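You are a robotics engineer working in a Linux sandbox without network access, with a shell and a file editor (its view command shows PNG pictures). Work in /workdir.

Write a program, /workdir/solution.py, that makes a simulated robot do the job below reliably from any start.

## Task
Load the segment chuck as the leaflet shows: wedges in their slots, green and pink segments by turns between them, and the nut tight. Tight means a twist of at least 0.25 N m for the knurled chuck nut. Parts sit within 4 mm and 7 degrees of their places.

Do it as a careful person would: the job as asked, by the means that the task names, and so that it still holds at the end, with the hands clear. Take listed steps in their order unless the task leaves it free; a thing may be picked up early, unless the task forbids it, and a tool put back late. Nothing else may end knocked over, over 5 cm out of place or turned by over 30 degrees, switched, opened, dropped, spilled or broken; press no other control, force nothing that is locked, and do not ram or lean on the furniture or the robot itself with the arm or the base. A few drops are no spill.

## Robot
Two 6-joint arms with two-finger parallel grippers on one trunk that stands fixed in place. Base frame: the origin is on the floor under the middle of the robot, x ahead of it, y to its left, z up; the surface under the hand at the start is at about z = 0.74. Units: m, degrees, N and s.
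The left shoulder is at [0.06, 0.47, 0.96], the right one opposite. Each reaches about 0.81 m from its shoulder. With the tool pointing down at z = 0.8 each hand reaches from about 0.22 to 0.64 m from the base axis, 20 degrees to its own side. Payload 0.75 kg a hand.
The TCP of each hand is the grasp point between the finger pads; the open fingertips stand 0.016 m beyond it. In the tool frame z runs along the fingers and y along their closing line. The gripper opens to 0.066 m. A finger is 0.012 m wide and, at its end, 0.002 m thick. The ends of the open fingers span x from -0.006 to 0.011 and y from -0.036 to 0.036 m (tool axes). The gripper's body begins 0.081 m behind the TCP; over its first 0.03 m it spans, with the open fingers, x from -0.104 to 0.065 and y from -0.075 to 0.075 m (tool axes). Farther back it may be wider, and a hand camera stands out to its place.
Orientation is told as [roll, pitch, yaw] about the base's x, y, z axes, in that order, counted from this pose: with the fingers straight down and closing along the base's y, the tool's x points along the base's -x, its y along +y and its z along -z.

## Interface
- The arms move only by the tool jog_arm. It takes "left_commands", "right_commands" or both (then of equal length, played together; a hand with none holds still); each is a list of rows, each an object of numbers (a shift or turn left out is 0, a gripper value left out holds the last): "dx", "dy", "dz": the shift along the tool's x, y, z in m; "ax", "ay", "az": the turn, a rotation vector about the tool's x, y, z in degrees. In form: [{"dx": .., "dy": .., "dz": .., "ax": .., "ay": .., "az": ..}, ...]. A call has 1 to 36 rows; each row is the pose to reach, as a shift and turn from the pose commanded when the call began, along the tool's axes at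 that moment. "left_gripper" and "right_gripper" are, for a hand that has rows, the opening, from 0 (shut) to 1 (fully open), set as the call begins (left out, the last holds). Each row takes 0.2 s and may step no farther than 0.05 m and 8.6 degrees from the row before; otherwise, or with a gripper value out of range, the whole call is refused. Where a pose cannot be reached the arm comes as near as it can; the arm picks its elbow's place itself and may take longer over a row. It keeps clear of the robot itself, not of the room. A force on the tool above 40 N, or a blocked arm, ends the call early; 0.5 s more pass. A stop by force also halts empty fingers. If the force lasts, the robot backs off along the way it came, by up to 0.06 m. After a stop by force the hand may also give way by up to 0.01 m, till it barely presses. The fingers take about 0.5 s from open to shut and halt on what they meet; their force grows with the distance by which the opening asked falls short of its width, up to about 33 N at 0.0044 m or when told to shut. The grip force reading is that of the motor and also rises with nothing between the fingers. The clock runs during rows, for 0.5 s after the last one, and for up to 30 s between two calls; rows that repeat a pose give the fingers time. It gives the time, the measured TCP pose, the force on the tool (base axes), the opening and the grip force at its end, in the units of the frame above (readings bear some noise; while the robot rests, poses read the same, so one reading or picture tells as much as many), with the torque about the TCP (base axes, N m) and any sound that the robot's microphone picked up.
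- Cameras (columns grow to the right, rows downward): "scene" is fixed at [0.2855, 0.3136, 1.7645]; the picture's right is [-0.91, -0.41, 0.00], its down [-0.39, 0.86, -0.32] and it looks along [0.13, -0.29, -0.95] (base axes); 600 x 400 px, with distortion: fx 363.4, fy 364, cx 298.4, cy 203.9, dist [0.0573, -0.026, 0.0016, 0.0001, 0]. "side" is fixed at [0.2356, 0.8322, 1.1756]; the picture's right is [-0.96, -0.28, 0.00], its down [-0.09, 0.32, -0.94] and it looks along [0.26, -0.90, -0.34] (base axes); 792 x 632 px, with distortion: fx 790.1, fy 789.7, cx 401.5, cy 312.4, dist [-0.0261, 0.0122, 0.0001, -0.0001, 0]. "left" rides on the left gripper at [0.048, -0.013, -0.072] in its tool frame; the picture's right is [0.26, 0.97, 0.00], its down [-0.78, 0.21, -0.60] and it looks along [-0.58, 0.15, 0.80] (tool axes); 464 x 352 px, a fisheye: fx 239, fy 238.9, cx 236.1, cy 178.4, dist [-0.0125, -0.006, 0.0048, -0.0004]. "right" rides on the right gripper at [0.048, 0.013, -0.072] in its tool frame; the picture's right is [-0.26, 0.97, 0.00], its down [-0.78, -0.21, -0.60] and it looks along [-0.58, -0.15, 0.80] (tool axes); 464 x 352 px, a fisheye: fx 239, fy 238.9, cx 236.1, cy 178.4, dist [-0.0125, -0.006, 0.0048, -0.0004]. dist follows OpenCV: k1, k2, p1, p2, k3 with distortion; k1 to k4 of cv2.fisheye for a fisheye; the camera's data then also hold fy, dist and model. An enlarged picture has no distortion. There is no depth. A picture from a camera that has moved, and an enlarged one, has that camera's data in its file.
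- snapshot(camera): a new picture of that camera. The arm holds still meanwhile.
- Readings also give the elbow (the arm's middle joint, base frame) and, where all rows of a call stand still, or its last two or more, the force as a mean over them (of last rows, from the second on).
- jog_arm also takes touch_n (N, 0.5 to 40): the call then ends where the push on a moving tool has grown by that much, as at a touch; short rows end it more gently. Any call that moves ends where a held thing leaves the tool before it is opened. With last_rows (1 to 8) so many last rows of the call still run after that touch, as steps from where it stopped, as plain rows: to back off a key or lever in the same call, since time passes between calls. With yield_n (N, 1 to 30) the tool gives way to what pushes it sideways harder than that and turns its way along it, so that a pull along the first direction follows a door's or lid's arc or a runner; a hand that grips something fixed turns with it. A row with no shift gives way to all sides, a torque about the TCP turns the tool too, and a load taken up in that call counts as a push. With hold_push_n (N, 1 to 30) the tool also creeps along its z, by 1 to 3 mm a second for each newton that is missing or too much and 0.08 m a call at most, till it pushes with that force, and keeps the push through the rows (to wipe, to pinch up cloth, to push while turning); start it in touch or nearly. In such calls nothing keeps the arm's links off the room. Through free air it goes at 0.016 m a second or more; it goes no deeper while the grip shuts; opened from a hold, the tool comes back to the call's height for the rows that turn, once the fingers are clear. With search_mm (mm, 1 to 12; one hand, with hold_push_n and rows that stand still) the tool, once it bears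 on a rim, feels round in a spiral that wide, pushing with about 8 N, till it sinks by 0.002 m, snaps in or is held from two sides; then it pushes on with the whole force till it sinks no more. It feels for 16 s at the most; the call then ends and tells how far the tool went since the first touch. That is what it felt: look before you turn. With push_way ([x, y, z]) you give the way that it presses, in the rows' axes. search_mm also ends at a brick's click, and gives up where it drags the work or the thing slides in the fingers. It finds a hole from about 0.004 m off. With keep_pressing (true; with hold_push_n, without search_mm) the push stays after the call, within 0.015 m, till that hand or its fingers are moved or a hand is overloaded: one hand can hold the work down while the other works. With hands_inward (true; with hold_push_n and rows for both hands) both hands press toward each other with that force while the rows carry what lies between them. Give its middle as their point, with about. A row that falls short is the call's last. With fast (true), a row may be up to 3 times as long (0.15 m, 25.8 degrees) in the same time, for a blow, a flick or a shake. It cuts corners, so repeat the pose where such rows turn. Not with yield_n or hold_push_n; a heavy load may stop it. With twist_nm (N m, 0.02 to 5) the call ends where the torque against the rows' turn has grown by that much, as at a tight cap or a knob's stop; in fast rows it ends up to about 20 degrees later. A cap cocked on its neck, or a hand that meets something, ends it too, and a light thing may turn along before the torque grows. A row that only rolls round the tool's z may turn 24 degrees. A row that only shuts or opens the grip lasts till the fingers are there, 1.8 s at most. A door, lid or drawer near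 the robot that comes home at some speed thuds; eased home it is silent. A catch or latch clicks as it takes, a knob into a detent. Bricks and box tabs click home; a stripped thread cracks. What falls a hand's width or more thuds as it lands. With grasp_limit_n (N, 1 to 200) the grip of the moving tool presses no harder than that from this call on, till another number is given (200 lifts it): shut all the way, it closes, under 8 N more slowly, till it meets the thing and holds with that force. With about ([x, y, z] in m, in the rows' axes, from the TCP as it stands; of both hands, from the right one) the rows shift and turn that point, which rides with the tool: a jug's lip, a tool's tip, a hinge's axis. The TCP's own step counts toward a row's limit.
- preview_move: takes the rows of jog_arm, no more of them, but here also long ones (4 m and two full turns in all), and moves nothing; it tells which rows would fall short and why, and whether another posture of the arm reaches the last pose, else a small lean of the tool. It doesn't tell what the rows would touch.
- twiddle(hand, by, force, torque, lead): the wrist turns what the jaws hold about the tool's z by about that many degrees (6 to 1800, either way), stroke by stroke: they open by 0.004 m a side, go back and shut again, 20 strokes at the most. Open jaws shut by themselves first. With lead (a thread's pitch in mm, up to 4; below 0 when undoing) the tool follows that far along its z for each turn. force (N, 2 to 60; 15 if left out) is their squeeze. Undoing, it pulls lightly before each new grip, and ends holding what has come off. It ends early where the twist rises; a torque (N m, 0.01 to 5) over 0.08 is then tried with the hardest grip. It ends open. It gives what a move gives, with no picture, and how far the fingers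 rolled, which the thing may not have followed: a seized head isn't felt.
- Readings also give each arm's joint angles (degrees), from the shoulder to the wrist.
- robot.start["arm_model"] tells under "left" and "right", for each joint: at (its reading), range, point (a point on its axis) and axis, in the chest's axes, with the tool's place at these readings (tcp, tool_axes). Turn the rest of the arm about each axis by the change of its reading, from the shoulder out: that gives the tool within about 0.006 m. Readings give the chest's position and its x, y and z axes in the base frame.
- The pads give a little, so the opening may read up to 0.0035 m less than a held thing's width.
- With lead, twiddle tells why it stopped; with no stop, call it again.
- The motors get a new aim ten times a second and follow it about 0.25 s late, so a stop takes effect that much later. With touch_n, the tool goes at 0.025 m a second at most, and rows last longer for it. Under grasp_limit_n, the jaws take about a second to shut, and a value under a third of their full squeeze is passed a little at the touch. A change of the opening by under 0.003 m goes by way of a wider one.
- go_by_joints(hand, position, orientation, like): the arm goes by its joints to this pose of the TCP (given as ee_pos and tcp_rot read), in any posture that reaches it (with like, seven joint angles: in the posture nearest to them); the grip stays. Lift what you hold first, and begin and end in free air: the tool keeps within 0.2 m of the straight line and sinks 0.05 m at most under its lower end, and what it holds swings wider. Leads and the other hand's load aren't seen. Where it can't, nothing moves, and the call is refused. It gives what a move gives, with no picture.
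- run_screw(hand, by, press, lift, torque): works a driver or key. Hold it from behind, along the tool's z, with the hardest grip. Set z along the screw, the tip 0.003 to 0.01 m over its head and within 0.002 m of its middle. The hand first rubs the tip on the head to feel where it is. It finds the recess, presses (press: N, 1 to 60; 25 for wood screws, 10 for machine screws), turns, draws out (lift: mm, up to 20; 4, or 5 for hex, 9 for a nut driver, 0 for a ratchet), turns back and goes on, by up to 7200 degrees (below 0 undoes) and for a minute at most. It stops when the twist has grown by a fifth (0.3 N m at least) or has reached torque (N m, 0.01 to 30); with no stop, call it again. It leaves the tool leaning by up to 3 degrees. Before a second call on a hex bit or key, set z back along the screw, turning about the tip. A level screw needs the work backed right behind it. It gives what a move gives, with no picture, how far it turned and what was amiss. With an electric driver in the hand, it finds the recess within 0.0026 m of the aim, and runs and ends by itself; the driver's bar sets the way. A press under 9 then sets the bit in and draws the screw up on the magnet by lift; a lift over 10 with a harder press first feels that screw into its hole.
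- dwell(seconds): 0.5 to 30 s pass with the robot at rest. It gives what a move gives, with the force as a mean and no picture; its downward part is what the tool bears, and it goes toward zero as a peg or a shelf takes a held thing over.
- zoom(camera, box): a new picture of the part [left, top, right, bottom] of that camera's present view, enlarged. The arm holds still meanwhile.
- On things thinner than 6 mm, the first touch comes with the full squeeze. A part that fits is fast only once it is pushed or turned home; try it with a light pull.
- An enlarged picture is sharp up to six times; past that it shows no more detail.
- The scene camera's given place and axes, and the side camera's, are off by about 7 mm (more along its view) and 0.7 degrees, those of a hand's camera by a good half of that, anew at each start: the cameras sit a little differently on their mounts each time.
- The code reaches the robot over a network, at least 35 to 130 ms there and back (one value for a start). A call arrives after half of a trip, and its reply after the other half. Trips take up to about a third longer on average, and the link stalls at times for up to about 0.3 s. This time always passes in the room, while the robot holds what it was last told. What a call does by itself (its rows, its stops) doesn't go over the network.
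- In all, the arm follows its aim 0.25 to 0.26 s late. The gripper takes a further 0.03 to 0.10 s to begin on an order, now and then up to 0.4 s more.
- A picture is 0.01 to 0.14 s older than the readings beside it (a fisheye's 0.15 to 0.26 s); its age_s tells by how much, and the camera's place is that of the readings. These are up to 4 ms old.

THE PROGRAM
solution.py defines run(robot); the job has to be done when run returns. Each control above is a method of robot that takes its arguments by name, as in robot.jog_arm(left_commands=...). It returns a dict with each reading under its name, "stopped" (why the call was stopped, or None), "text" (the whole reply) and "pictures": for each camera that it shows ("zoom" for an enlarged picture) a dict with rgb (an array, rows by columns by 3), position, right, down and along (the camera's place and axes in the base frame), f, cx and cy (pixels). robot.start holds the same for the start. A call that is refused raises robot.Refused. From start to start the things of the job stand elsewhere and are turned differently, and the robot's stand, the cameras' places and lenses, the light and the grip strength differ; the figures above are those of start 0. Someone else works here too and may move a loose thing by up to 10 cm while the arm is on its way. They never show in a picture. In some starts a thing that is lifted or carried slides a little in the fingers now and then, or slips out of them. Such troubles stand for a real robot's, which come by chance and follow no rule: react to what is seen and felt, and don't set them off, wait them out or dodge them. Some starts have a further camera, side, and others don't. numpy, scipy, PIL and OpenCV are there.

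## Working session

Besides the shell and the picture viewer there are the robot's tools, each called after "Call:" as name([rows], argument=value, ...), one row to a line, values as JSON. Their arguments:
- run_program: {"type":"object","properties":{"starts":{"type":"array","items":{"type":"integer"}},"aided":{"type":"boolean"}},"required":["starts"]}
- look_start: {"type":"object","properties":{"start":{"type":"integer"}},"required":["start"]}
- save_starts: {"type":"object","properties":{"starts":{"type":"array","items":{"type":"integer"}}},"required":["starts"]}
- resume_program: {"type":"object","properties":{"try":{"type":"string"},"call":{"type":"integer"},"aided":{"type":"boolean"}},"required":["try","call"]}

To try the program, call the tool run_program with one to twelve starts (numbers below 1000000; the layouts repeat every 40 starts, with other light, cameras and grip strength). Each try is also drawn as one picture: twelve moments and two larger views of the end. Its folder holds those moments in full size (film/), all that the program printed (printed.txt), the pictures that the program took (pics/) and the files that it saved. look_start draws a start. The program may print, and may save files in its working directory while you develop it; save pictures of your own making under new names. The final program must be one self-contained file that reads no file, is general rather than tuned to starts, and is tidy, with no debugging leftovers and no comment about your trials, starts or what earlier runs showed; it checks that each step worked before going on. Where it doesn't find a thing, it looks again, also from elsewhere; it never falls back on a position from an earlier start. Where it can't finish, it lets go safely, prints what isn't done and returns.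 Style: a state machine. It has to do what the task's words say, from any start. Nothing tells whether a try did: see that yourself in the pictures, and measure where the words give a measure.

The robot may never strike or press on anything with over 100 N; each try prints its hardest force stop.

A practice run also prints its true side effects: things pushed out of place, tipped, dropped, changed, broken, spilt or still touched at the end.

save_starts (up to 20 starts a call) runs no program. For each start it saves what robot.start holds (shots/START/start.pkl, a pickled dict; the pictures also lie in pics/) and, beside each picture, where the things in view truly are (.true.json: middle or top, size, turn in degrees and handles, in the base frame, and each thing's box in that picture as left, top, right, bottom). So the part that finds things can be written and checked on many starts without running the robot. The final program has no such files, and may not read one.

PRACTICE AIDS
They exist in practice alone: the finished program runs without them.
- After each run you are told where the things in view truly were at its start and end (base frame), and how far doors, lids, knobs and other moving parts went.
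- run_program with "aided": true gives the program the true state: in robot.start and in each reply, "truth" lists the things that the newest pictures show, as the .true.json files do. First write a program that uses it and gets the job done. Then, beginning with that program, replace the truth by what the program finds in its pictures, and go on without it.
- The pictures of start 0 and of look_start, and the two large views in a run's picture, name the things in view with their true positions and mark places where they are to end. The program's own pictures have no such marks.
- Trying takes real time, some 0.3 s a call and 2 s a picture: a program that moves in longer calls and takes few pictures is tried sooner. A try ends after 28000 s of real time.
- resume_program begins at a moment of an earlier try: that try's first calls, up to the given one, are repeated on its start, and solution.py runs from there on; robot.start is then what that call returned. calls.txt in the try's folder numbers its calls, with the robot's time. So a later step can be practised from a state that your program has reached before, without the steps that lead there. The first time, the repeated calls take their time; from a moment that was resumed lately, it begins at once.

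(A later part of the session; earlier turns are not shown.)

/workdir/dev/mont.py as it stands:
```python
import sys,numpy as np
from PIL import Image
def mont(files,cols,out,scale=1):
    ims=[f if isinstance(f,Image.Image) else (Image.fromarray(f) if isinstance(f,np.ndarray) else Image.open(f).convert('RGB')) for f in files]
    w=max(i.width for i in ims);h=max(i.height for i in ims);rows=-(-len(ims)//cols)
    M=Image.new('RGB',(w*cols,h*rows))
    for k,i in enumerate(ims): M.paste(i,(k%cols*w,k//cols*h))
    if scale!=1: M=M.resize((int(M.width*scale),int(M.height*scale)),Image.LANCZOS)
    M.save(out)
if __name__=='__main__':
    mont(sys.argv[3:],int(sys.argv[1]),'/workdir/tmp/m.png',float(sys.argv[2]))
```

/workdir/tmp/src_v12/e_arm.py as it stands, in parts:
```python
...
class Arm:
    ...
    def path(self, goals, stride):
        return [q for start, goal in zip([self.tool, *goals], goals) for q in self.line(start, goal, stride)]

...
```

View /workdir/tmp/m.png

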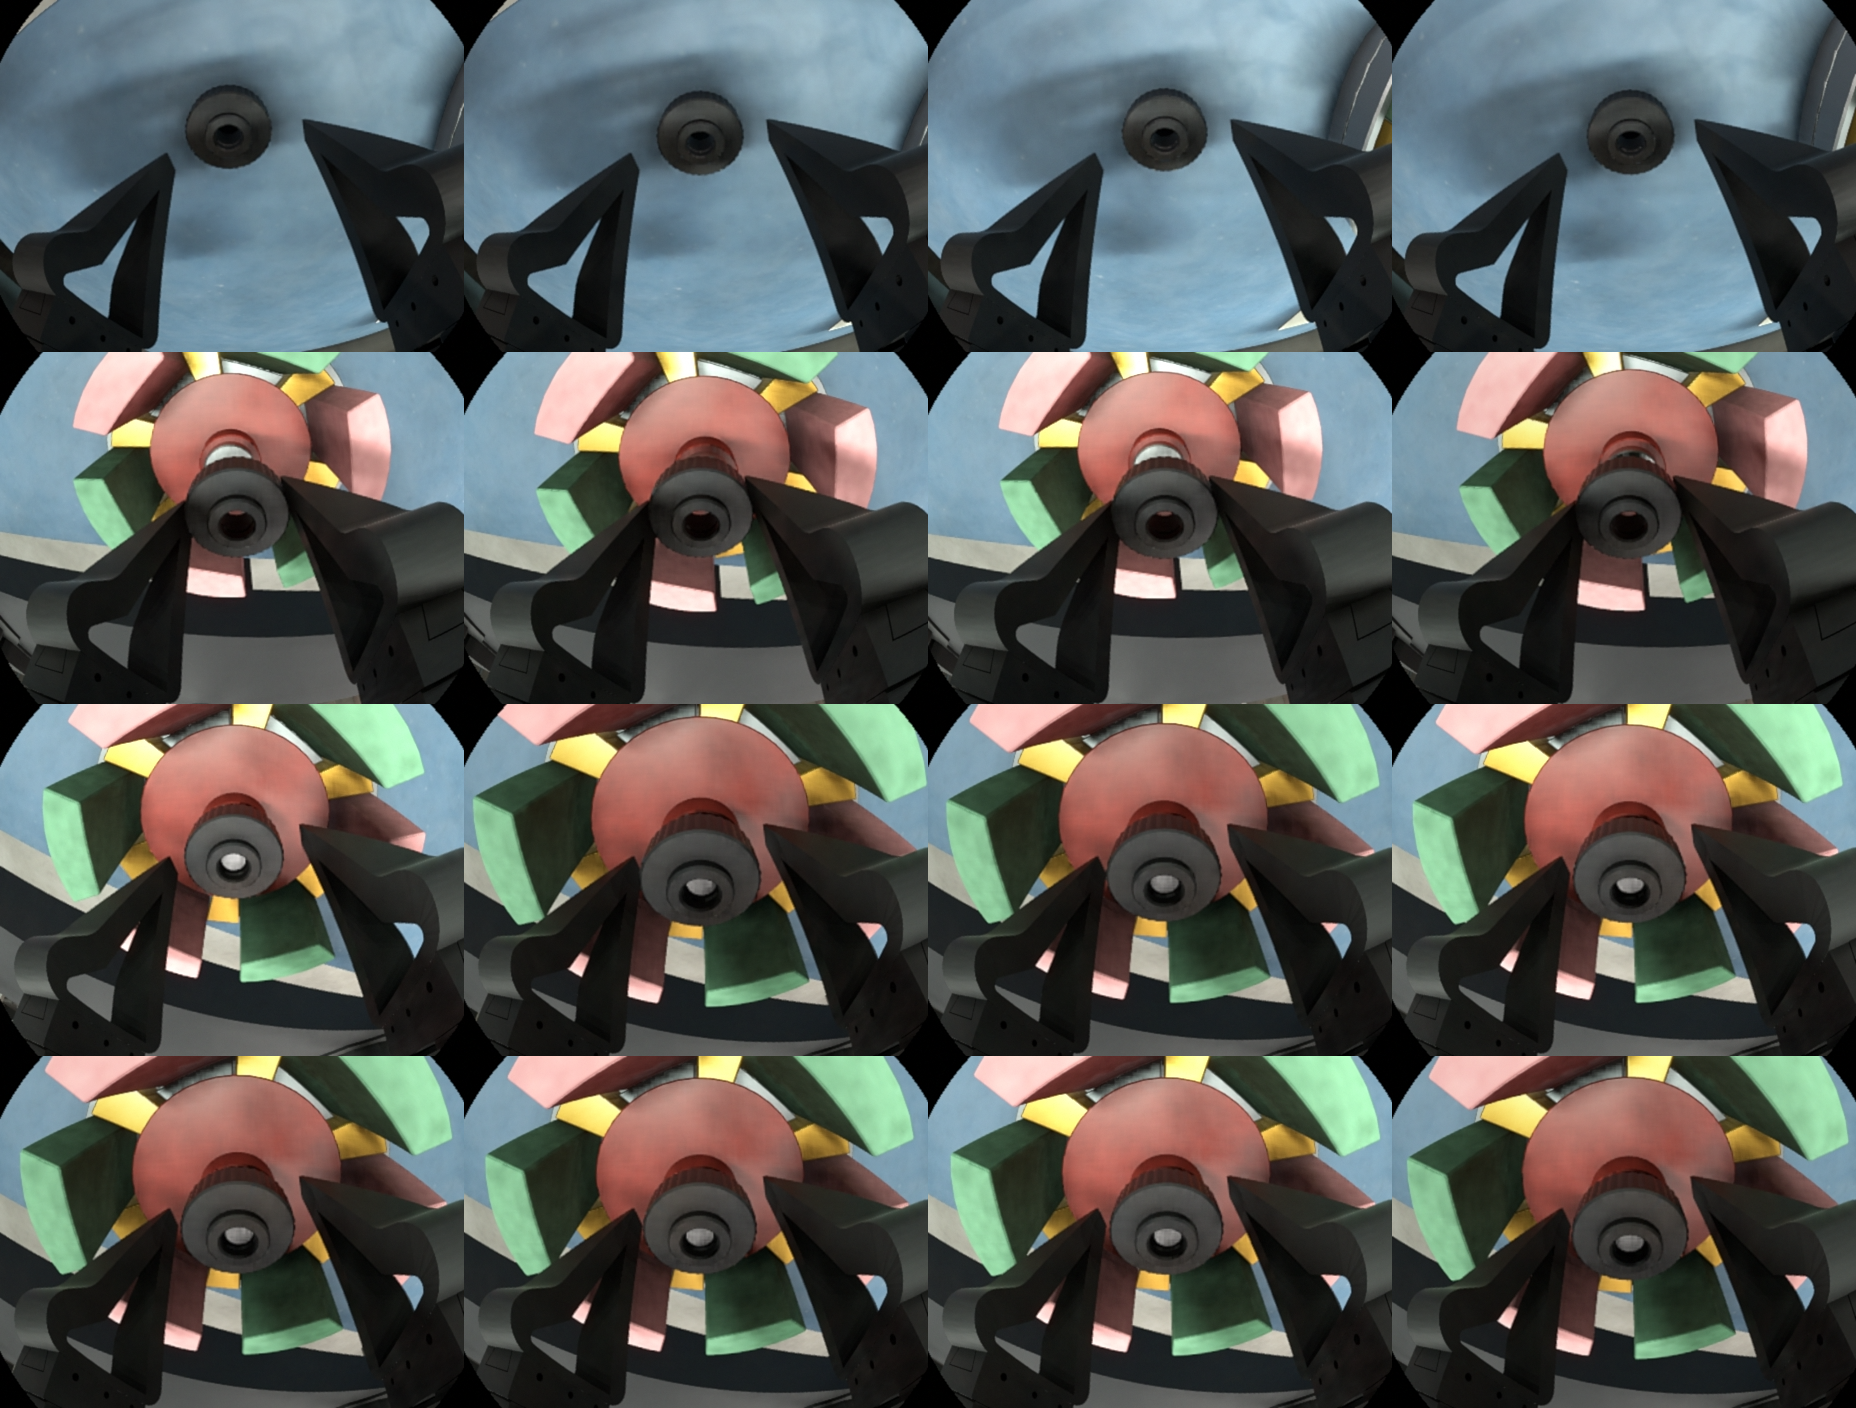

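```bash
cd /workdir && grep -n -B14 -A8 "== start_nut" runs/033_start328/out.txt | cut -c1-230; echo; for f in runs/0{26,31,33,35,39,41}_start*/out.txt; do echo -n "$(echo $f | cut -c6-17) "; grep -B1 -A2 "== start_nut" $f | grep -v "==" | sed -E 's/.*(F \[[^]]*\]).*(foot [0-9.]+|False|True).*/\1 \2/' | tr '\n' ' '; echo; done
```

```text
556-    mv c520 3r to [ 443.1 -492.4   48.7] err [ 1.7 -0.   1.5] dq [-0.  -0.3  0.8 -1.  -0.7  0.4] eq [ 0.   -0.16 -0.12  0.01 -0.09 -0.07] F [2.6, -0.2, -1.4] g 60.7
557-    mv c521 6r to [ 440.9 -492.4   22.5] err [-0.5 -0.1  0.2] dq [-0.   3.9  0.4 -0.  -3.9  0.1] eq [ 0.02 -0.21  0.38 -0.11 -0.45  0.04] F [0.0, 0.2, 1.5] g 60.7
558-    mv c523 6r to [ 440.6 -491.8   43.4] err [-0.2  0.6 -1.1] dq [-0.  -3.3 -0.2  0.   3.5 -0. ] eq [ 0.01  0.22 -0.12  0.21  0.12 -0.02] F [-0.9, 0.3, -4.8] g 40.5 foot 21.2
559-== seat t=800.0 c523 
560-    mv c524 22r to [357.  -88.2 143.9] err [ 6.9 -6.7 -1.5] dq [ 56.6   6.5 -35.1  -0.   28.6  -3.8] eq [-0.41  0.05  0.24 -1.84  0.    1.  ] F [-2.8, -4.8, -1.6] g 40.2 foot 121.7
561-  look 121 c525 r load 0.80 [ 0.4 -0.3 -1.6 -0.2  0.1 -0. ] cam [ 0.4  1.8 -0.7  0.8 -0.1 -0.1] ch0.85/72 gr0.88/30 gr0.86/44 pi0.89/113 pi0.88/107 pi0.87/70 pl0.89/106 0.5s
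562-    mv c526 5r to [350.1 -81.9 134. ] err [ 0.3 -0.3  0.3] dq [ 0.1  1.3  0.   2.8 -0.9 -1.6] eq [ 0.04  0.05 -0.16 -0.23  0.24  0.01] F [-1.2, -1.8, -0.6] g 40.2 foot 110.3
563-  look 122 c527 r load 0.83 [-0.1  0.4 -0.3  1.6 -0.5  0. ] SLID cam [-0.3  0.1  0.  -0.   0.   0.1] ch0.85/58 gr0.85/37 pi0.87/112 pi0.88/109 pi0.87/63 pl0.88/121 co0.85/40 0.4s
564-    mv c528 4r to [349.2 -78.6 125. ] err [-0.5  2.7  2.1] dq [ 0.6  0.9  0.7 -1.5 -1.5  1.3] eq [ 0.13 -0.11 -0.23  0.26 -0.14 -0.37] F [0.3, 0.8, 0.5] g 40.2 foot 101.0
565-  look 123 c529 r load 0.84 [ 0.   0.  -0.1  0.  -0.1 -0. ] cam [-0.   0.2  0.   0.1 -0.1 -0. ] ch0.86/63 gr0.85/34 pi0.88/112 pi0.85/123 pi0.85/65 pl0.88/114 0.5s
566-    mv c530 3r to [347.5 -81.8 120.5] err [-2.2 -0.5 -2.5] dq [-0.1  0.2  0.1 -0.3  0.4  0.4] eq [ 0.13  0.25  0.09  0.12  0.23 -0.21] F [-1.8, -2.4, -1.9] g 40.2 foot 96.5
567-    mv c531 2r to [349.  -80.7 120.7] err [-0.7  0.7  0.9] dq [-0.1  0.   0.1 -0.1 -0.7  0.2] eq [ 0.15  0.01 -0.22 -0.09  0.31 -0.1 ] F [-0.4, 0.6, -1.4] g 40.2 foot 96.7
568-    mv c532 2r to [349.4 -80.4 120.7] err [-0.3  0.9  0.7] dq [-0.1 -0.   0.2  0.1 -0.3  0.1] eq [ 0.15  0.07 -0.27 -0.15  0.23  0.03] F [0.2, -0.1, -1.4] g 40.2 foot 96.7
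569-    mv c533 4r to [351.4 -78.6 119. ] err [1.7 2.7 8. ] dq [-0.1  0.7  0.8  0.1 -1.5 -0. ] eq [ 0.02 -0.59 -0.62  0.01  0.4  -0.15] F [-1.3, -2.0, 9.2] g 40.2 foot 95.0
570:== start_nut t=814.1 c533 
571-    roll c534 310 q5 165 twist 0.07 g 40.2 F [-0.8 -3.8 10.5] False
572-    mv c535 4r to [359.3 -85.1 125.1] err [-0.3  0.5 -1.2] dq [ 0.  -0.6 -0.5  0.   1.2 -0. ] eq [ 0.06  0.15 -0.01  0.01 -0.12  0.22] F [-0.4, 0.8, -3.6] g 40.2 foot 101.1
573-    mv c536 5r to [359.6 -85.  135.9] err [ 0.3  0.  -1.2] dq [ 0.  -0.9 -0.9  0.   1.8 -0. ] eq [-0.04  0.12  0.03  0.02 -0.15  0.01] F [0.3, -0.7, -3.5] g 40.2 foot 111.9
574-Trouble: the nut did not take the thread.
575-== recover t=823.8 c536 
576-    mv c539 7r to [359.3 -85.  166.2] err [-0.2 -0.2 -1.1] dq [ 0.  -2.  -2.7  0.   4.6 -0.1] eq [ 0.02 -0.07  0.35 -0.02 -0.39  0.1 ] F [0.6, -0.8, -3.3] g 40.2 foot 142.2
577-== set_down t=827.9 c539 
578-    mv c541 41r to [ 390.8 -296.6  118.8] err [1.2 2.7 4.8] dq [ -24.4  -14.8   35.4   -0.   -19.  -273.1] eq [-0.01 -0.71 -0.06  0.66 -0.21 -0.03] F [3.1, 1.9, -1.9] g 40.2 foot 94.8
--
603-  look 130 c568 r  cam [-0.1 -0.8  0.2 -0.4 -0.  -0. ] nu0.81/123 0.1s
604-    mv c569 6r to [ 390.3 -299.8   22.9] err [ 0.3 -0.4  0.7] dq [-0.4  3.7  0.7  0.1 -4.9 -0.5] eq [-0.05 -0.14  0.06 -0.11 -0.02  0.01] F [-0.4, 1.5, 1.1] g 60.1
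605-    mv c571 6r to [ 390.5 -300.    44.2] err [0.6 0.  0.2] dq [ 0.  -3.3 -0.2 -0.   3.5  0. ] eq [-0.03 -0.09  0.11 -0.03 -0.3  -0.17] F [0.5, 0.8, -4.5] g 41.4 foot 22.3
606-== seat t=881.2 c571 
607-    mv c574 53r to [352.9 -87.6 139.5] err [ 3.2 -6.  -5.4] dq [  26.1    7.6  -36.9   -0.7   29.9 -258.8] eq [-0.38  0.33  0.55 -0.88 -0.1   0.61] F [-1.8, -2.9, -1.3] g 41.4 foot 117.6
608-  look 131 c575 r load 0.73 [-0.1 -0.1  0.4  0.1 -0.6 -0. ] cam [ 0.1  1.2 -0.3  0.6 -0.1 -0.2] ch0.85/62 gr0.90/35 gr0.92/29 pi0.90/113 pi0.88/100 pi0.84/68 pl0.88/118 co0.91/46 0.6s
609-    mv c576 4r to [350.  -81.8 131.2] err [-0.1 -0.  -0.2] dq [-0.2  0.9  0.1  2.1 -1.5 -1.5] eq [ 0.13  0.14 -0.2  -0.32  0.28  0.11] F [-0.8, -1.2, -1.2] g 41.4 foot 109.7
610-  look 132 c577 r load 0.75 [0.1 0.1 0.1 0.  0.1 0. ] cam [-0.1  0.4 -0.   0.1 -0.1  0. ] ch0.86/56 gr0.90/34 pi0.87/112 pi0.86/107 pi0.87/64 pl0.88/121 co0.87/43 0.6s
611-    mv c578 4r to [349.  -79.4 121.3] err [-1.   2.2  0.9] dq [-0.2  0.8  0.8  0.4 -1.7 -0.3] eq [ 0.16  0.02 -0.23  0.23  0.01 -0.47] F [-0.9, -0.1, -1.0] g 41.4 foot 99.9
612-  look 133 c579 r load 0.71 [-0.   0.1 -0.2 -0.3  0.2  0. ] cam [-0.1 -0.1 -0.   0.  -0.  -0. ] ch0.87/51 gr0.90/35 pi0.84/118 pi0.86/118 pi0.88/57 pl0.87/117 co0.81/31 0.6s
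613-    mv c580 2r to [349.7 -80.2 121.8] err [-0.1  1.4  1.2] dq [ 0.  -0.1  0.4 -0.6 -0.1  0.8] eq [-0.09  0.07 -0.36  0.54  0.24 -0.64] F [2.4, 4.0, -2.4] g 41.4 foot 100.1
614-    mv c581 2r to [351.5 -81.  121.1] err [1.7 0.7 0.4] dq [ 0.1 -0.1  0.4 -0.5 -0.2  0.6] eq [-0.06  0.09 -0.26 -0.14 -0.08  0.08] F [3.5, 4.2, -2.7] g 41.4 foot 99.4
615-    mv c582 2r to [351.4 -81.1 121. ] err [1.6 0.5 0.6] dq [ 0.1 -0.1  0.3  0.1  0.  -0.1] eq [-0.04  0.01 -0.14 -0.2  -0.18  0.13] F [3.6, 4.4, -2.5] g 41.4 foot 99.3
616-    mv c583 5r to [350.6 -81.4 114.6] err [0.7 0.3 6. ] dq [ 0.   1.   0.9  0.2 -1.5 -0.1] eq [-0.07 -0.36 -0.6   0.03  0.99  0.14] F [-0.4, -1.5, 9.9] g 41.2 foot 92.9
617:== start_nut t=903.0 c583 
618-    roll c584 311 q5 164 twist 0.05 g 41.2 F [-0.8 -2.7  8.8] False
619-    mv c585 4r to [350.1 -82.  112.6] err [-0.6 -0.2 -6.9] dq [ 0.  -0.7 -0.5 -0.   1.2  0. ] eq [ 0.07  0.59  0.39 -0.06 -0.78  0.18] F [4.1, 6.0, -15.1] g 41.2 foot 91.0
620-    roll c588 -329 q5 -165 twist -0.03 g 57.2 F [ 1.5  1.9 -0.7] False
621-  look 134 c589 r  cam [-0.   1.1 -0.2  0.6 -0.1  0. ] ch0.89/39 gr0.89/52 gr0.95/42 pi0.84/79 pi0.88/130 pi0.84/74 pl0.86/113 nu0.86/122 0.4s
622-    mv c590 4r to [351.4 -82.2 106.9] err [ 0.9 -0.9  1.5] dq [ 0.   1.1 -0.3 -0.  -0.3  0. ] eq [-0.09 -0.3   0.22 -0.15 -0.15 -0.11] F [-3.5, -2.9, 0.9] g 57.2
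623-== turn_nut t=920.9 c591 
624-    roll c592 330 q5 165 twist 0.10 g 41.3 F [-1.6 -4.1 -0.4] False
625-    roll c594 -330 q5 -164 twist -0.04 g 57.4 F [ 0.5  1.7 -0.2] False

026_start244 F [-2.0, -2.5, 11.1] foot 93.4 F [-1.5 -3.   7.1] False F [-0.7, 1.9, -15.6] foot 94.0 
026_start245 F [-1.3, -1.9, 8.1] foot 93.5 F [-1.2 -2.9  4.2] False F [0.8, 2.5, -19.1] foot 91.4 
026_start255 F [-0.9, -4.4, 7.1] foot 93.2 F [-3.5 -4.4  3.3] False F [0.7, 1.7, -17.5] foot 90.8 
026_start259 F [-0.5, 0.5, 10.8] foot 93.4 F [-0.9 -1.7  5.2] False F [3.5, 5.2, -15.6] foot 92.4 
026_start265 F [0.2, -2.0, 6.8] foot 93.1 F [-0.8 -0.7  3.7] False F [2.5, 1.5, -18.0] foot 91.5 
026_start267 F [-0.6, -1.3, 9.3] foot 93.2 F [-0.9 -2.4  7.6] False F [1.7, 4.4, -17.6] foot 91.1 
026_start271 F [-1.8, -1.4, 11.8] foot 93.3 F [-2.4 -4.1  4.2] False F [2.1, 3.4, -13.8] foot 90.0 
026_start272 F [-1.9, -2.5, 8.7] foot 92.3 F [-2.7 -3.1  6.6] False F [0.1, 1.0, -17.5] foot 91.6 
026_start273 F [-4.2, -4.3, 8.7] foot 93.9 F [0.  0.1 7.4] False F [0.2, 1.2, -19.4] foot 91.5 
026_start275 F [-2.6, -3.5, 5.0] foot 93.6 F [0.9 2.2 1.9] False F [1.0, 2.2, -16.1] foot 91.3 
026_start277 F [1.9, 0.3, 10.6] foot 93.2 F [-2.8 -4.1  3. ] False F [2.1, 3.4, -12.1] foot 92.5 
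026_start278 F [1.1, -0.3, 11.3] foot 92.9 F [-0.3 -0.7  6.3] False F [3.6, 5.1, -13.9] foot 91.0 
031_start312 F [-0.6, -3.4, 7.1] foot 93.2 F [-0.3 -0.6  5.9] False F [4.7, 7.0, -14.9] foot 89.4 
031_start313 F [-0.4, -0.2, 12.1] foot 93.9 F [-3.9 -4.7  5.8] False F [-2.2, -2.3, -14.3] foot 93.5 
031_start314 F [0.7, 0.4, 9.4] foot 92.8 F [-2.  -1.7  0. ] False F [0.7, 2.2, -17.6] foot 90.3 
031_start315 F [-2.0, -3.5, 6.5] foot 93.3 F [-1.7 -1.6  5.6] False F [3.4, 3.7, -12.7] foot 90.4 
031_start316 F [-3.5, -1.7, 10.1] foot 93.4 F [-3.4 -3.5  2.3] False F [1.5, 2.9, -15.8] foot 87.9 
031_start317 F [-0.6, -2.4, 10.2] foot 94.0 F [-0.1  0.3  6.4] False F [6.4, 8.0, -13.5] foot 91.2 
031_start318 F [-1.9, -2.0, 9.1] foot 92.1 F [-2.1 -0.7  4. ] False F [-0.1, 0.9, -16.4] foot 89.9 
031_start319 F [-0.9, -0.4, 8.9] foot 93.5 F [-0.5  0.9  5.9] False F [3.6, 4.5, -15.5] foot 89.7 
031_start320 F [0.2, 0.6, 11.4] foot 93.0 F [-2.1 -3.1  6.1] False F [1.7, 3.0, -15.0] foot 91.3 
031_start321 
031_start322 F [-1.8, -1.6, 8.7] foot 93.5 F [-1.  -0.7  8.6] False F [1.7, 4.3, -13.9] foot 92.2 
031_start323 F [-3.4, -5.1, 6.3] foot 92.4 F [-3.6 -4.5  4.6] False F [0.9, 3.2, -17.2] foot 91.1 
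033_start324 F [0.2, -1.9, 7.6] foot 95.0 F [0.4 1.2 4.2] False F [1.9, 4.2, -15.7] foot 90.5 
033_start325 F [-1.3, -1.7, 8.4] foot 92.7 F [-1.6 -1.8  5.7] False F [-0.6, -0.6, -19.3] foot 91.6 
033_start326 F [-0.9, -2.8, 7.0] foot 92.8 F [-1.2 -2.1  6.6] False F [1.7, 4.3, -13.4] foot 91.8 
033_start327 F [-1.4, -2.5, 9.3] foot 93.0 F [-1.9 -4.3  3.2] False F [1.3, 1.7, -15.8] foot 91.2 
033_start328 F [-1.3, -2.0, 9.2] foot 95.0 F [-0.8 -3.8 10.5] False F [-0.4, 0.8, -3.6] foot 101.1 -- F [-0.4, -1.5, 9.9] foot 92.9 F [-0.8 -2.7  8.8] False F [4.1, 6.0, -15.1] foot 91.0 
033_start329 F [-1.7, -2.2, 12.7] foot 93.4 F [-3.5 -1.6  3.8] False F [4.7, 6.1, -17.7] foot 90.6 
033_start330 F [0.8, -0.5, 10.1] foot 93.7 F [-2.2 -3.3  5. ] False F [-0.3, 0.4, -16.4] foot 89.1 
033_start331 F [-0.4, -2.0, 8.0] foot 92.8 F [-2.9 -5.1  3.2] False F [1.9, 2.5, -15.2] foot 91.8 
033_start332 F [-2.2, -3.8, 9.5] foot 92.9 F [-0.6 -1.1 10.9] False F [1.0, 0.7, -19.7] foot 91.5 
033_start333 F [-0.8, -1.3, 13.1] foot 93.6 F [-3.4 -5.1  7.1] False F [2.1, 3.4, -16.8] foot 91.4 
033_start334 F [-0.5, -1.0, 10.0] foot 93.2 F [ 0.4 -0.7  2.4] False F [3.5, 5.1, -16.4] foot 88.9 
033_start335 F [-0.1, -0.8, 8.9] foot 92.7 F [-0.7  0.6  4.2] False F [0.4, 3.1, -12.2] foot 89.7 
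035_start336 
035_start337 F [0.2, 0.5, 10.1] foot 92.9 F [-1.6 -0.9  3.4] False F [1.9, 3.4, -15.8] foot 90.9 
035_start338 F [-1.9, -1.0, 9.4] foot 93.3 F [-2.  -2.5  4.7] False F [3.1, 4.5, -12.2] foot 89.8 
035_start339 F [-3.6, -5.6, 5.7] foot 93.1 F [-2.2 -2.7  5.8] False F [0.9, 0.1, -15.7] foot 93.0 
035_start340 F [-1.0, -2.6, 11.4] foot 93.2 F [-2.8 -3.2  5.9] False F [1.6, 2.3, -19.2] foot 91.4 
035_start341 F [-1.3, -2.2, 6.5] foot 92.8 F [0.7 0.3 1.7] False F [5.0, 5.8, -10.8] foot 90.4 
035_start342 F [-0.8, -0.4, 9.6] foot 92.7 F [-3.3 -3.6  4. ] False F [1.5, 1.5, -16.3] foot 92.7 
035_start343 F [-1.4, -2.1, 9.4] foot 93.8 F [-0.4  0.3  5.6] False F [1.9, 4.2, -18.6] foot 89.8 
035_start344 F [-4.4, -4.0, 5.7] foot 93.0 F [-5.9 -5.3  4.9] False F [0.2, 1.2, -19.9] foot 90.4 
035_start345 F [-2.7, -2.2, 8.5] foot 92.7 F [-3.1 -4.5  5.8] False F [1.9, 1.7, -16.9] foot 91.8 
035_start346 F [-1.1, -1.9, 11.1] foot 92.8 F [-3.6 -4.   3.8] False F [0.2, 1.6, -17.5] foot 90.8 
035_start347 F [-1.1, -0.7, 13.7] foot 93.0 F [-0.9 -0.7  7.4] False F [3.0, 4.5, -14.2] foot 90.8 
039_start348 F [-0.8, -1.6, 8.9] foot 93.5 F [-0.5 -2.3  6.5] False F [0.3, 2.2, -16.9] foot 90.5 
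039_start349 F [-0.1, -1.2, 9.5] foot 93.3 F [-1.2 -1.7  6.5] False F [2.0, 4.4, -15.7] foot 91.1 
039_start350 F [0.6, 0.4, 8.3] foot 93.2 F [-1.7 -3.1  4.8] False F [0.0, 1.4, -17.3] foot 89.5 
039_start351 F [-0.7, -0.1, 10.7] foot 93.4 F [-1.4 -3.8  4.7] False F [2.9, 3.8, -13.2] foot 90.2 
039_start352 F [-0.8, -1.2, 8.8] foot 92.7 F [-2.5 -4.   3.1] False F [2.4, 2.4, -16.6] foot 91.5 
039_start353 F [-1.8, -2.3, 8.3] foot 92.9 F [0.8 1.5 8.6] False F [-1.7, -2.5, -13.6] foot 92.1 
039_start354 F [-2.2, -4.0, 6.8] foot 93.8 F [-2.2 -3.6  6.8] False F [1.8, 2.2, -20.3] foot 92.3 
039_start355 F [-3.2, -3.4, 9.1] foot 93.3 F [-1.8 -1.2  4.5] False F [2.2, 5.2, -20.5] foot 90.8 
039_start356 F [-0.3, 0.3, 9.4] foot 92.9 F [-1.8 -1.8  5.9] False F [-1.6, -1.2, -12.1] foot 92.0 
039_start357 F [0.9, 0.8, 9.7] foot 92.2 F [-1.7 -0.6  3.1] False F [3.1, 4.9, -16.3] foot 90.1 
039_start358 F [-0.6, -0.6, 9.4] foot 93.3 F [-0.4 -0.4  7.5] False F [3.5, 5.3, -17.1] foot 91.3 
039_start359 F [-1.9, -2.1, 7.8] foot 92.7 F [-1.9 -2.6  4.5] False F [0.8, 2.1, -18.2] foot 90.2 
041_start366 F [0.3, -0.1, 8.8] foot 93.0 F [-1.6 -1.6  1.6] False F [1.8, 4.6, -13.9] foot 89.4 
```

```bash
cd /workdir && cat dev/hooks.py | head -150; grep -n "nut" src/h_plan.py src/b_shapes.py src/f_bench.py src/g_look.py | cut -c1-200
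```

```text
# ======== development hooks
import sys, pickle, time, os, traceback, io
np.set_printoptions(linewidth=200, suppress=True, precision=2)
_KIND={'chuck body':'chuck','brass wedge':'wedge','coarse grinding segment':'green','fine grinding segment':'pink','clamp plate':'plate','thrust collar':'collar','knurled chuck nut':'nut'}
def wrap(angle, period=2*np.pi): return (angle+period/2)%period-period/2
_LOG=[];_S=dict(t=0,n=0,calls=0,pic=0,lastpic={})
def _things(r):
    T=r.get('truth');return T['things'] if isinstance(T,dict) else T
class _Robot:
    def __init__(s,r): s._r=r;s.start=r.start;s.Refused=r.Refused;_LOG.append(('start',{},r.start))
    def __getattr__(s,n):
        f=getattr(s._r,n)
        def g(**k):
            r=f(**k);_S['calls']+=1;_S['t']=r.get('t',_S['t']);_S['last']=r
            if r.get('pictures'): _S['lastpic']=r
            _LOG.append((n,k,{a:b for a,b in r.items() if a!='pictures'}))
            if r.get('stopped') or 'sound' in r or 'heard' in r.get('text',''): print('  !! call',_S['calls'],r.get('stopped'),[l for l in r['text'].split('\n') if 'sound' in l or 'heard' in l])
            return r
        return g
def _overlay(view,camera,bodies,k=1.5):
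    im=cv2.resize((255*(view.rgb/255.)**.7).astype(np.uint8),None,fx=k,fy=k,interpolation=cv2.INTER_CUBIC)
    for b in bodies:
        P=visible_edges(view,camera,b,list(bodies))[0]
        if len(P):
            for p in view.project(apply(inverse(camera)@b.T,P)): cv2.circle(im,tuple(int(round(x)) for x in ((p+.5)*k-.5)),1,(255,0,255),-1)
    return im
def _u(d): return np.r_[d[:3]/MM,d[3:]/DEG].round(1)
_look=look;_fit=fit_edges;_learn=Arm.learn;_ml=measure_load;_pic=Arm.picture
def _learn2(a,fit):
    _S['fit']=fit;_S['d']=difference(a.camera,fit.camera);_learn(a,fit)
Arm.learn=_learn2
def _pic2(a):
    v=_pic(a);_S['view']=v;return v
Arm.picture=_pic2
def measure_load(a,b,v):
    T=a.load.T;h=a.hold;s=_ml(a,b,v);_S['load']=f'load {s:.2f} {_u(difference(T,a.load.T))}'+(' SLID' if h is not a.hold else '');return s
def look(a,b,focus=None,view=None):
    _S.update(fit=None,load='');_S['n']+=1;n=_S['n'];t0=time.process_time()
    before=pickle.dumps(dict(cam=a.camera,room=a.camera_spread(),mount=a.mount,gap=a.gap,load=a.load and (a.load.kind,a.load.T),bodies=[(x.kind,x.T,x in b.loose,x is focus) for x in b.bodies()]))
    try: r=_look(a,b,focus,view)
    finally:
        v=_S['view'];f=_S['fit'];os.makedirs('looks',exist_ok=True)
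        pickle.dump((pickle.loads(before),_S['lastpic']),open(f'looks/{n:03d}.pkl','wb'))
        v.riders=v.riders[:2]
        cv2.imwrite(f'looks/{n:03d}.jpg',_overlay(v,a.camera,b.bodies()+([a.load.at(a.tool@a.load.T)] if a.load else []))[...,::-1])
        print(f'  look {n} c{_S["calls"]} {a.side[0]}',_S['load'],'NOFIT' if f is None else f'cam {_u(_S["d"])} '+' '.join(f'{x.kind[:2]}{s:.2f}/{c:.0f}' for x,s,c in zip(f.bodies,f.support,f.counts) if c>25),f'{time.process_time()-t0:.1f}s')
    return r
_follow=Arm.follow
def _follow2(a,path,*x,**k):
    q0=a.q;_follow(a,path,*x,**k)
    e=a.tool[:3,3]-a.true_pose(path[-1])[:3,3]
    print(f'    mv c{_S["calls"]} {len(path)}r to {(a.tool[:3,3]/MM-(0,0,740)).round(1)} err {(e/MM).round(1)} dq {((path[-1]-q0)/DEG).round(1)} eq {((a.q-path[-1])/DEG).round(2)} F {_S["last"][a.side+"_force"]} g {a.gap/MM:.1f}'+(f' foot {((a.tool@a.load.T)[2,3]-.74)/MM:.1f}' if a.load else ''))
Arm.follow=_follow2
def _wrap(name):
    f=getattr(Job,name)
    def g(s):
        print(f'== {name} t={_S["t"]} c{_S["calls"]}',(s.pick.arm.side,s.pick.part.kind,s.pick.part.T[:2,3],s.pick.place,'lean',round(np.arccos(np.clip(-(s.pick.part.T@s.pick.tool)[2,2],-1,1))/DEG),'w',s.pick.width,'cost',round(s.pick.cost,1)) if name=='take' else '',flush=True)
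        return f(s)
    setattr(Job,name,g)
for _n in STATES if 'STATES' in globals() else [n for n in 'survey calibrate plan take push drag seat set_down start_nut reach_nut turn_nut tighten recover inspect finish give_up search'.split() if hasattr(Job,n)]: _wrap(_n)
_rec=Job.recover
_run0=Job.run
def _run1(s,state):
    def wrapped(st):
        def g():
            try: n=st()
            except Trouble: raise
            except Exception: print('EXC',traceback.format_exc().replace(chr(10),chr(10)+' '));raise
            return n and wrapped(n)
        return g
    s.recover=wrapped(lambda:Job.recover(s));_run0(s,wrapped(state))
Job.run=_run1
_ph=Job.press_home
def _ph2(s,arm,goal):
    r=_ph(s,arm,goal);print('  home',r,_u(difference(goal,arm.tool@arm.load.T)));return r
Job.press_home=_ph2
def _rel(b):
    T=_things(_S['lastpic']);c=[t for t in T if t['name']=='chuck body']
    if c:
        C=flat_pose(*c[0]['centre'][:2],c[0]['yaw']*DEG)
        print('  truth in chuck',' '.join(f"{_KIND[t['name']][:2]}(r{norm(p[:2])/MM:.0f} a{np.arctan2(p[1],p[0])/DEG:.0f} z{t['foot_top_z'][0]/MM-740:.0f} t{t['tilt']})" for t in T[1:] for p in [apply(inverse(C),t['centre'])] if norm(p[:2])<.11))
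_plan=Job.plan
def _plan2(s):
    if s.bench.seated:
        k,b=list(s.bench.seated.items())[-1];print('  seated',k,_u(difference(s.bench.place_pose(k),b.T)))
        if _S['lastpic'].get('truth'): _rel(s.bench)
    return _plan(s)
Job.plan=_plan2
_tv=top_view;_fp=find_parts;_tg=try_guess
def top_view(r):
    v=_tv(r);pickle.dump((dict(rgb=v.rgb,f=v.focus[0],cx=v.centre[0],cy=v.centre[1],position=v.told[:3,3],right=-Y,down=-X,along=-UP),_S['lastpic'].get('truth')),open(f'top_{_S["calls"]:03d}.pkl','wb'));return v
def _bstate(b):
    bd=lambda x:x and (x.kind,x.T.copy())
    return dict(chuck=bd(b.chuck),leaflet=bd(b.leaflet),edge=b.edge,loose=[bd(x) for x in b.loose],seated={k:bd(x) for k,x in b.seated.items()})
def find_parts(ss,b,*x):
    old=b.bodies();st=_bstate(b);t0=time.process_time();h=_fp(ss,b,*x)
    if len(ss)>1: pickle.dump((st,_S['n'],[s.camera for s in ss]),open(f'find_{_S["calls"]:03d}.pkl','wb'))
    ims=[_overlay(s.view,s.camera,b.bodies(),1.5 if len(ss)>1 else 1) for s in ss];cv2.imwrite(f'find_{_S["calls"]:03d}.jpg',np.hstack(ims)[...,::-1])
    new=[x for x in b.bodies() if x not in old]
    print('  found',len(new),[(x.kind,x.middle.round(3).tolist(),round(np.arccos(np.clip(x.T[2,2],-1,1))/DEG),x in b.loose) for x in new if len(ss)>1],'missing',dict(b.missing()),'hints',[p[:2].round(2).tolist() for p in h],'unsure',_S['job'].unsure,'lost',_S['job'].lost,'chuck',b.chuck and b.chuck.T[:2,3].round(3).tolist(),f'edge {b.edge:.3f} {time.process_time()-t0:.1f}s')
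    if len(ss)>1 and _S['lastpic'].get('truth'): print('  truth',[(_KIND[t['name']],t['centre'],t['tilt']) for t in _things(_S['lastpic']) if t['tilt']>3 or any(norm(x.middle-t['centre'])<.02 for x in new)])
    return h
def _end(j):
    r=j.robot.snapshot(camera='scene')
    if not r.get('truth'): return
    T=_things(r);c=T[0];C=flat_pose(*c['centre'][:2],c['yaw']*DEG);worst=[0,0];bad=[];cols={}
    for t in T[1:]:
        k=_KIND[t['name']];p=apply(inverse(C),t['centre']);a=np.arctan2(p[1],p[0])/DEG;o=30*(k in('green','pink'))
        n=round((a-o)/60);g=heading(np.array((n*60+o)*DEG))*dict(wedge=.064,green=.0775,pink=.0775).get(k,0)+UP*dict(wedge=.031,green=.058,pink=.058,plate=.059,collar=.076,nut=.090)[k]
        d=norm(p-g)/MM;e=np.hypot(t['tilt'],0 if k in ROUND else wrap((t['yaw']-c['yaw']-n*60-o)*DEG)/DEG)
        if d>3.5 or e>6: bad.append(f'{k}:{d:.0f}mm/{e:.0f}')
        else: worst=np.maximum(worst,(d,e))
        if o: cols[n%6]=k[0]
    print('END',''.join(cols.get(n,'-') for n in range(6)),worst.round(1) if len(bad)<15 else '','BAD' if bad else 'ok',*bad[:4])
_roll=Arm.roll
def _roll2(a,angle,*x,**k):
    r=_roll(a,angle,*x,**k);print(f'    roll c{_S["calls"]} {angle/DEG:.0f} q5 {a.q[5]/DEG:.0f} twist {a.twist:.2f} g {a.gap/MM:.1f} F {a.force}',r);return r
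Arm.roll=_roll2
def run(robot):
    old=sys.stdout;sys.stdout=open('out.txt','w',buffering=1)
    try:
        _S['job']=j=Job(_Robot(robot));j.run(j.survey);_end(j)
    except BaseException: print(traceback.format_exc())
    finally:
        sys.stdout=old;pickle.dump(_LOG,open('log.pkl','wb'))
        print(''.join(l[:90].strip()+'; ' for l in open('out.txt') if l[0] not in ' =')[-200:])
def _dump(j,name):
    bd=lambda b:b and (b.kind,b.T)
    d=dict(state=name,arms=[{k:(bd(v) if k=='load' else v) for k,v in vars(a).items() if k not in('robot','chain')} for a in j.arms],
      chuck=bd(j.bench.chuck),leaflet=j.bench.leaflet and j.bench.leaflet.T,edge=j.bench.edge,handled=bd(j.bench.handled),loose=[bd(b) for b in j.bench.loose],seated={k:bd(b) for k,b in j.bench.seated.items()},
      pick=j.pick and (j.pick.cost,j.arms.index(j.pick.arm),bd(j.pick.part),*j.pick[3:]),rest={k:v for k,v in vars(j).items() if k not in('robot','arms','bench','pick','recover')})
    os.makedirs('states',exist_ok=True);pickle.dump(d,open(f'states/{_S["calls"]}_{name}.pkl','wb'))
def _restore(robot,f):
    d=pickle.load(open(f,'rb'));j=Job.__new__(Job);j.unsure=False;vars(j).update(d['rest']);j.robot=robot;bd=lambda b:b and Body(*b)
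    st=pickle.load(open(f.split('/states')[0]+'/log.pkl','rb'))[0][2]
    j.arms=[];robot.start=st
    for v in d['arms']:
        a=Arm.__new__(Arm);a.trust=3;vars(a).update(v);a.robot=robot;a.chain=Chain(st['arm_model'][a.side],st['chest position']);a.load=bd(v['load']);j.arms.append(a)
    b=j.bench=Bench();b.chuck=bd(d['chuck']);b.leaflet=None if d['leaflet'] is None else Body('leaflet',d['leaflet']);b.edge=d['edge'];b.handled=bd(d.get('handled'))
    b.loose=[bd(x) for x in d['loose']];b.seated={k:bd(x) for k,x in d['seated'].items()}
    p=d['pick'];j.pick=p and Pick(p[0],j.arms[p[1]],min(b.bodies()+[bd(p[2])],key=lambda x:norm((x.T-p[2][1]).ravel())+(x.kind!=p[2][0])),*p[3:])
    _S['calls']=int(f.split('/')[-1].split('_')[0])
    return j,getattr(j,d['state'])
def _wrap2(name):
    f=getattr(Job,name)
    def g(s):
        _dump(s,name)
        if _S['t']>LIMIT: print('TIME LIMIT');return None
src/h_plan.py:17:    "nut": [(axis, 0.0424, [(0, 0, 9, 0)]) for axis in AROUND],
src/h_plan.py:24:UPRIGHT_REACH = 0.545                   # within this of its shoulder a hand can stand upright over the nut
src/h_plan.py:36:    pad = PAD * (0, 0, 1) if kind == "nut" else PAD
src/h_plan.py:121:    if place[0] == "nut":
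src/h_plan.py:240:    if part.kind not in ("plate", "nut"):
src/h_plan.py:344:    for nut in (part for part in bench.loose if part.kind == "nut"):
src/h_plan.py:345:        nearer = np.argmin([norm(nut.middle - arm.chain.shoulder) for arm in arms])
src/b_shapes.py:131:          "plate": 0.026, "collar": 0.009, "nut": 0.019}
src/b_shapes.py:208:    "nut": ring_shape([(0.0212, 0.006, 0.019)], 0.0061, 2 * MM),
src/f_bench.py:3:ORDER = ["wedge"] * 6 + ["green"] * 3 + ["pink"] * 3 + ["plate", "collar", "nut"]
src/f_bench.py:4:ROUND = ("plate", "collar", "nut")
src/f_bench.py:8:LEVELS = {"plate": WEDGE_TOP, "collar": HUB_TOP, "nut": COLLAR_TOP}
src/f_bench.py:107:            if part.kind == "nut":
src/g_look.py:5:SMALL = ("wedge", "collar", "nut")
src/g_look.py:65:    return NUT_SPREAD if body.kind == "nut" else LET_GO_SPREAD if body is focus else SEATED_SPREAD
```

```bash
cd /workdir && ls runs/041_start366/pics | grep right.png | sort -n | tail -22 | tr '\n' ' '; echo; ls runs/040_start366/pics | grep -E "(right|left).png" | sort -n | awk -F_ '$1>600 && $1<790' | tr '\n' ' '; sed -n 200,212p src/b_shapes.py; sed -n 100,115p src/f_bench.py
```

```text
614_right.png 620_right.png 624_right.png 626_right.png 631_right.png 633_right.png 638_right.png 641_right.png 643_right.png 650_right.png 652_right.png 654_right.png 662_right.png 668_right.png 675_right.png 680_right.png 686_right.png 691_right.png 698_right.png 709_right.png 722_right.png 724_right.png 
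606_right.png 608_right.png 612_left.png 614_left.png 633_left.png 635_left.png 642_left.png 644_left.png 646_left.png 653_left.png 657_right.png 659_right.png 666_right.png 669_right.png 671_right.png 679_right.png 682_right.png 684_right.png 689_right.png 691_right.png 696_right.png 699_right.png 702_right.png 723_right.png 725_right.png 727_right.png 748_right.png 750_right.png 752_right.png 758_right.png 760_right.png 762_right.png 774_right.png 776_right.png 785_right.png     shape.add_solid(root - UP * 0.05, root)
    return shape


SHAPES = {
    "chuck": chuck_shape(), "wedge": wedge_shape(), "green": segment_shape(), "pink": segment_shape(),
    "plate": ring_shape([(0.056, 0.0004, 0.008), (0.019, 0.008, 0.026)], 0.0063, 3 * MM),
    "collar": ring_shape([(0.015, 0.0004, 0.009)], 0.0064, 1.5 * MM),
    "nut": ring_shape([(0.0212, 0.006, 0.019)], 0.0061, 2 * MM),
    "leaflet": leaflet_shape(),
}
FINGERS = {side: finger_shape(side) for side in (-1, 1)}


    def place_of(self, part):
        """The place that a part sits in, if any."""
        places = [place for place, body in self.seated.items() if body is part] or self.free_places(part.kind)
        for place in places:
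            step = difference(self.chuck.T @ PLACES[place].pose @ pose(part.shape.middle),
                              part.T @ pose(part.shape.middle))
            if part.kind == "nut":
                step[2] -= np.clip(step[2], 0, STUD_TOP - COLLAR_TOP)
            tilt = np.arccos(min(part.T[2, 2], 1)) if part.kind in ROUND else norm(step[3:])
            if norm(step[:3]) < 3.5 * MM and tilt < 5 * DEG:
                return place
        return None

    def next_kind(self):
        missing = list(ORDER)
```

```bash
cd /workdir && python3 - <<'E'
import sys;sys.path.insert(0,'dev')
from mont import mont
from PIL import Image
import numpy as np
def c(f):
    im=Image.open(f).convert('RGB').crop((130,40,350,240)).resize((440,400),Image.BICUBIC)
    return (255*(np.array(im)/255.)**.6).astype(np.uint8)
A='runs/041_start366/pics/%d_right.png';B='runs/040_start366/pics/%d_right.png'
mont([c(A%i) for i in (643,654,662,698)]+[c(B%i) for i in (699,702,723,725)]+[c(B%i) for i in (727,748,762,924)],4,'tmp/m.png')
E
```

```text
(no output)
```

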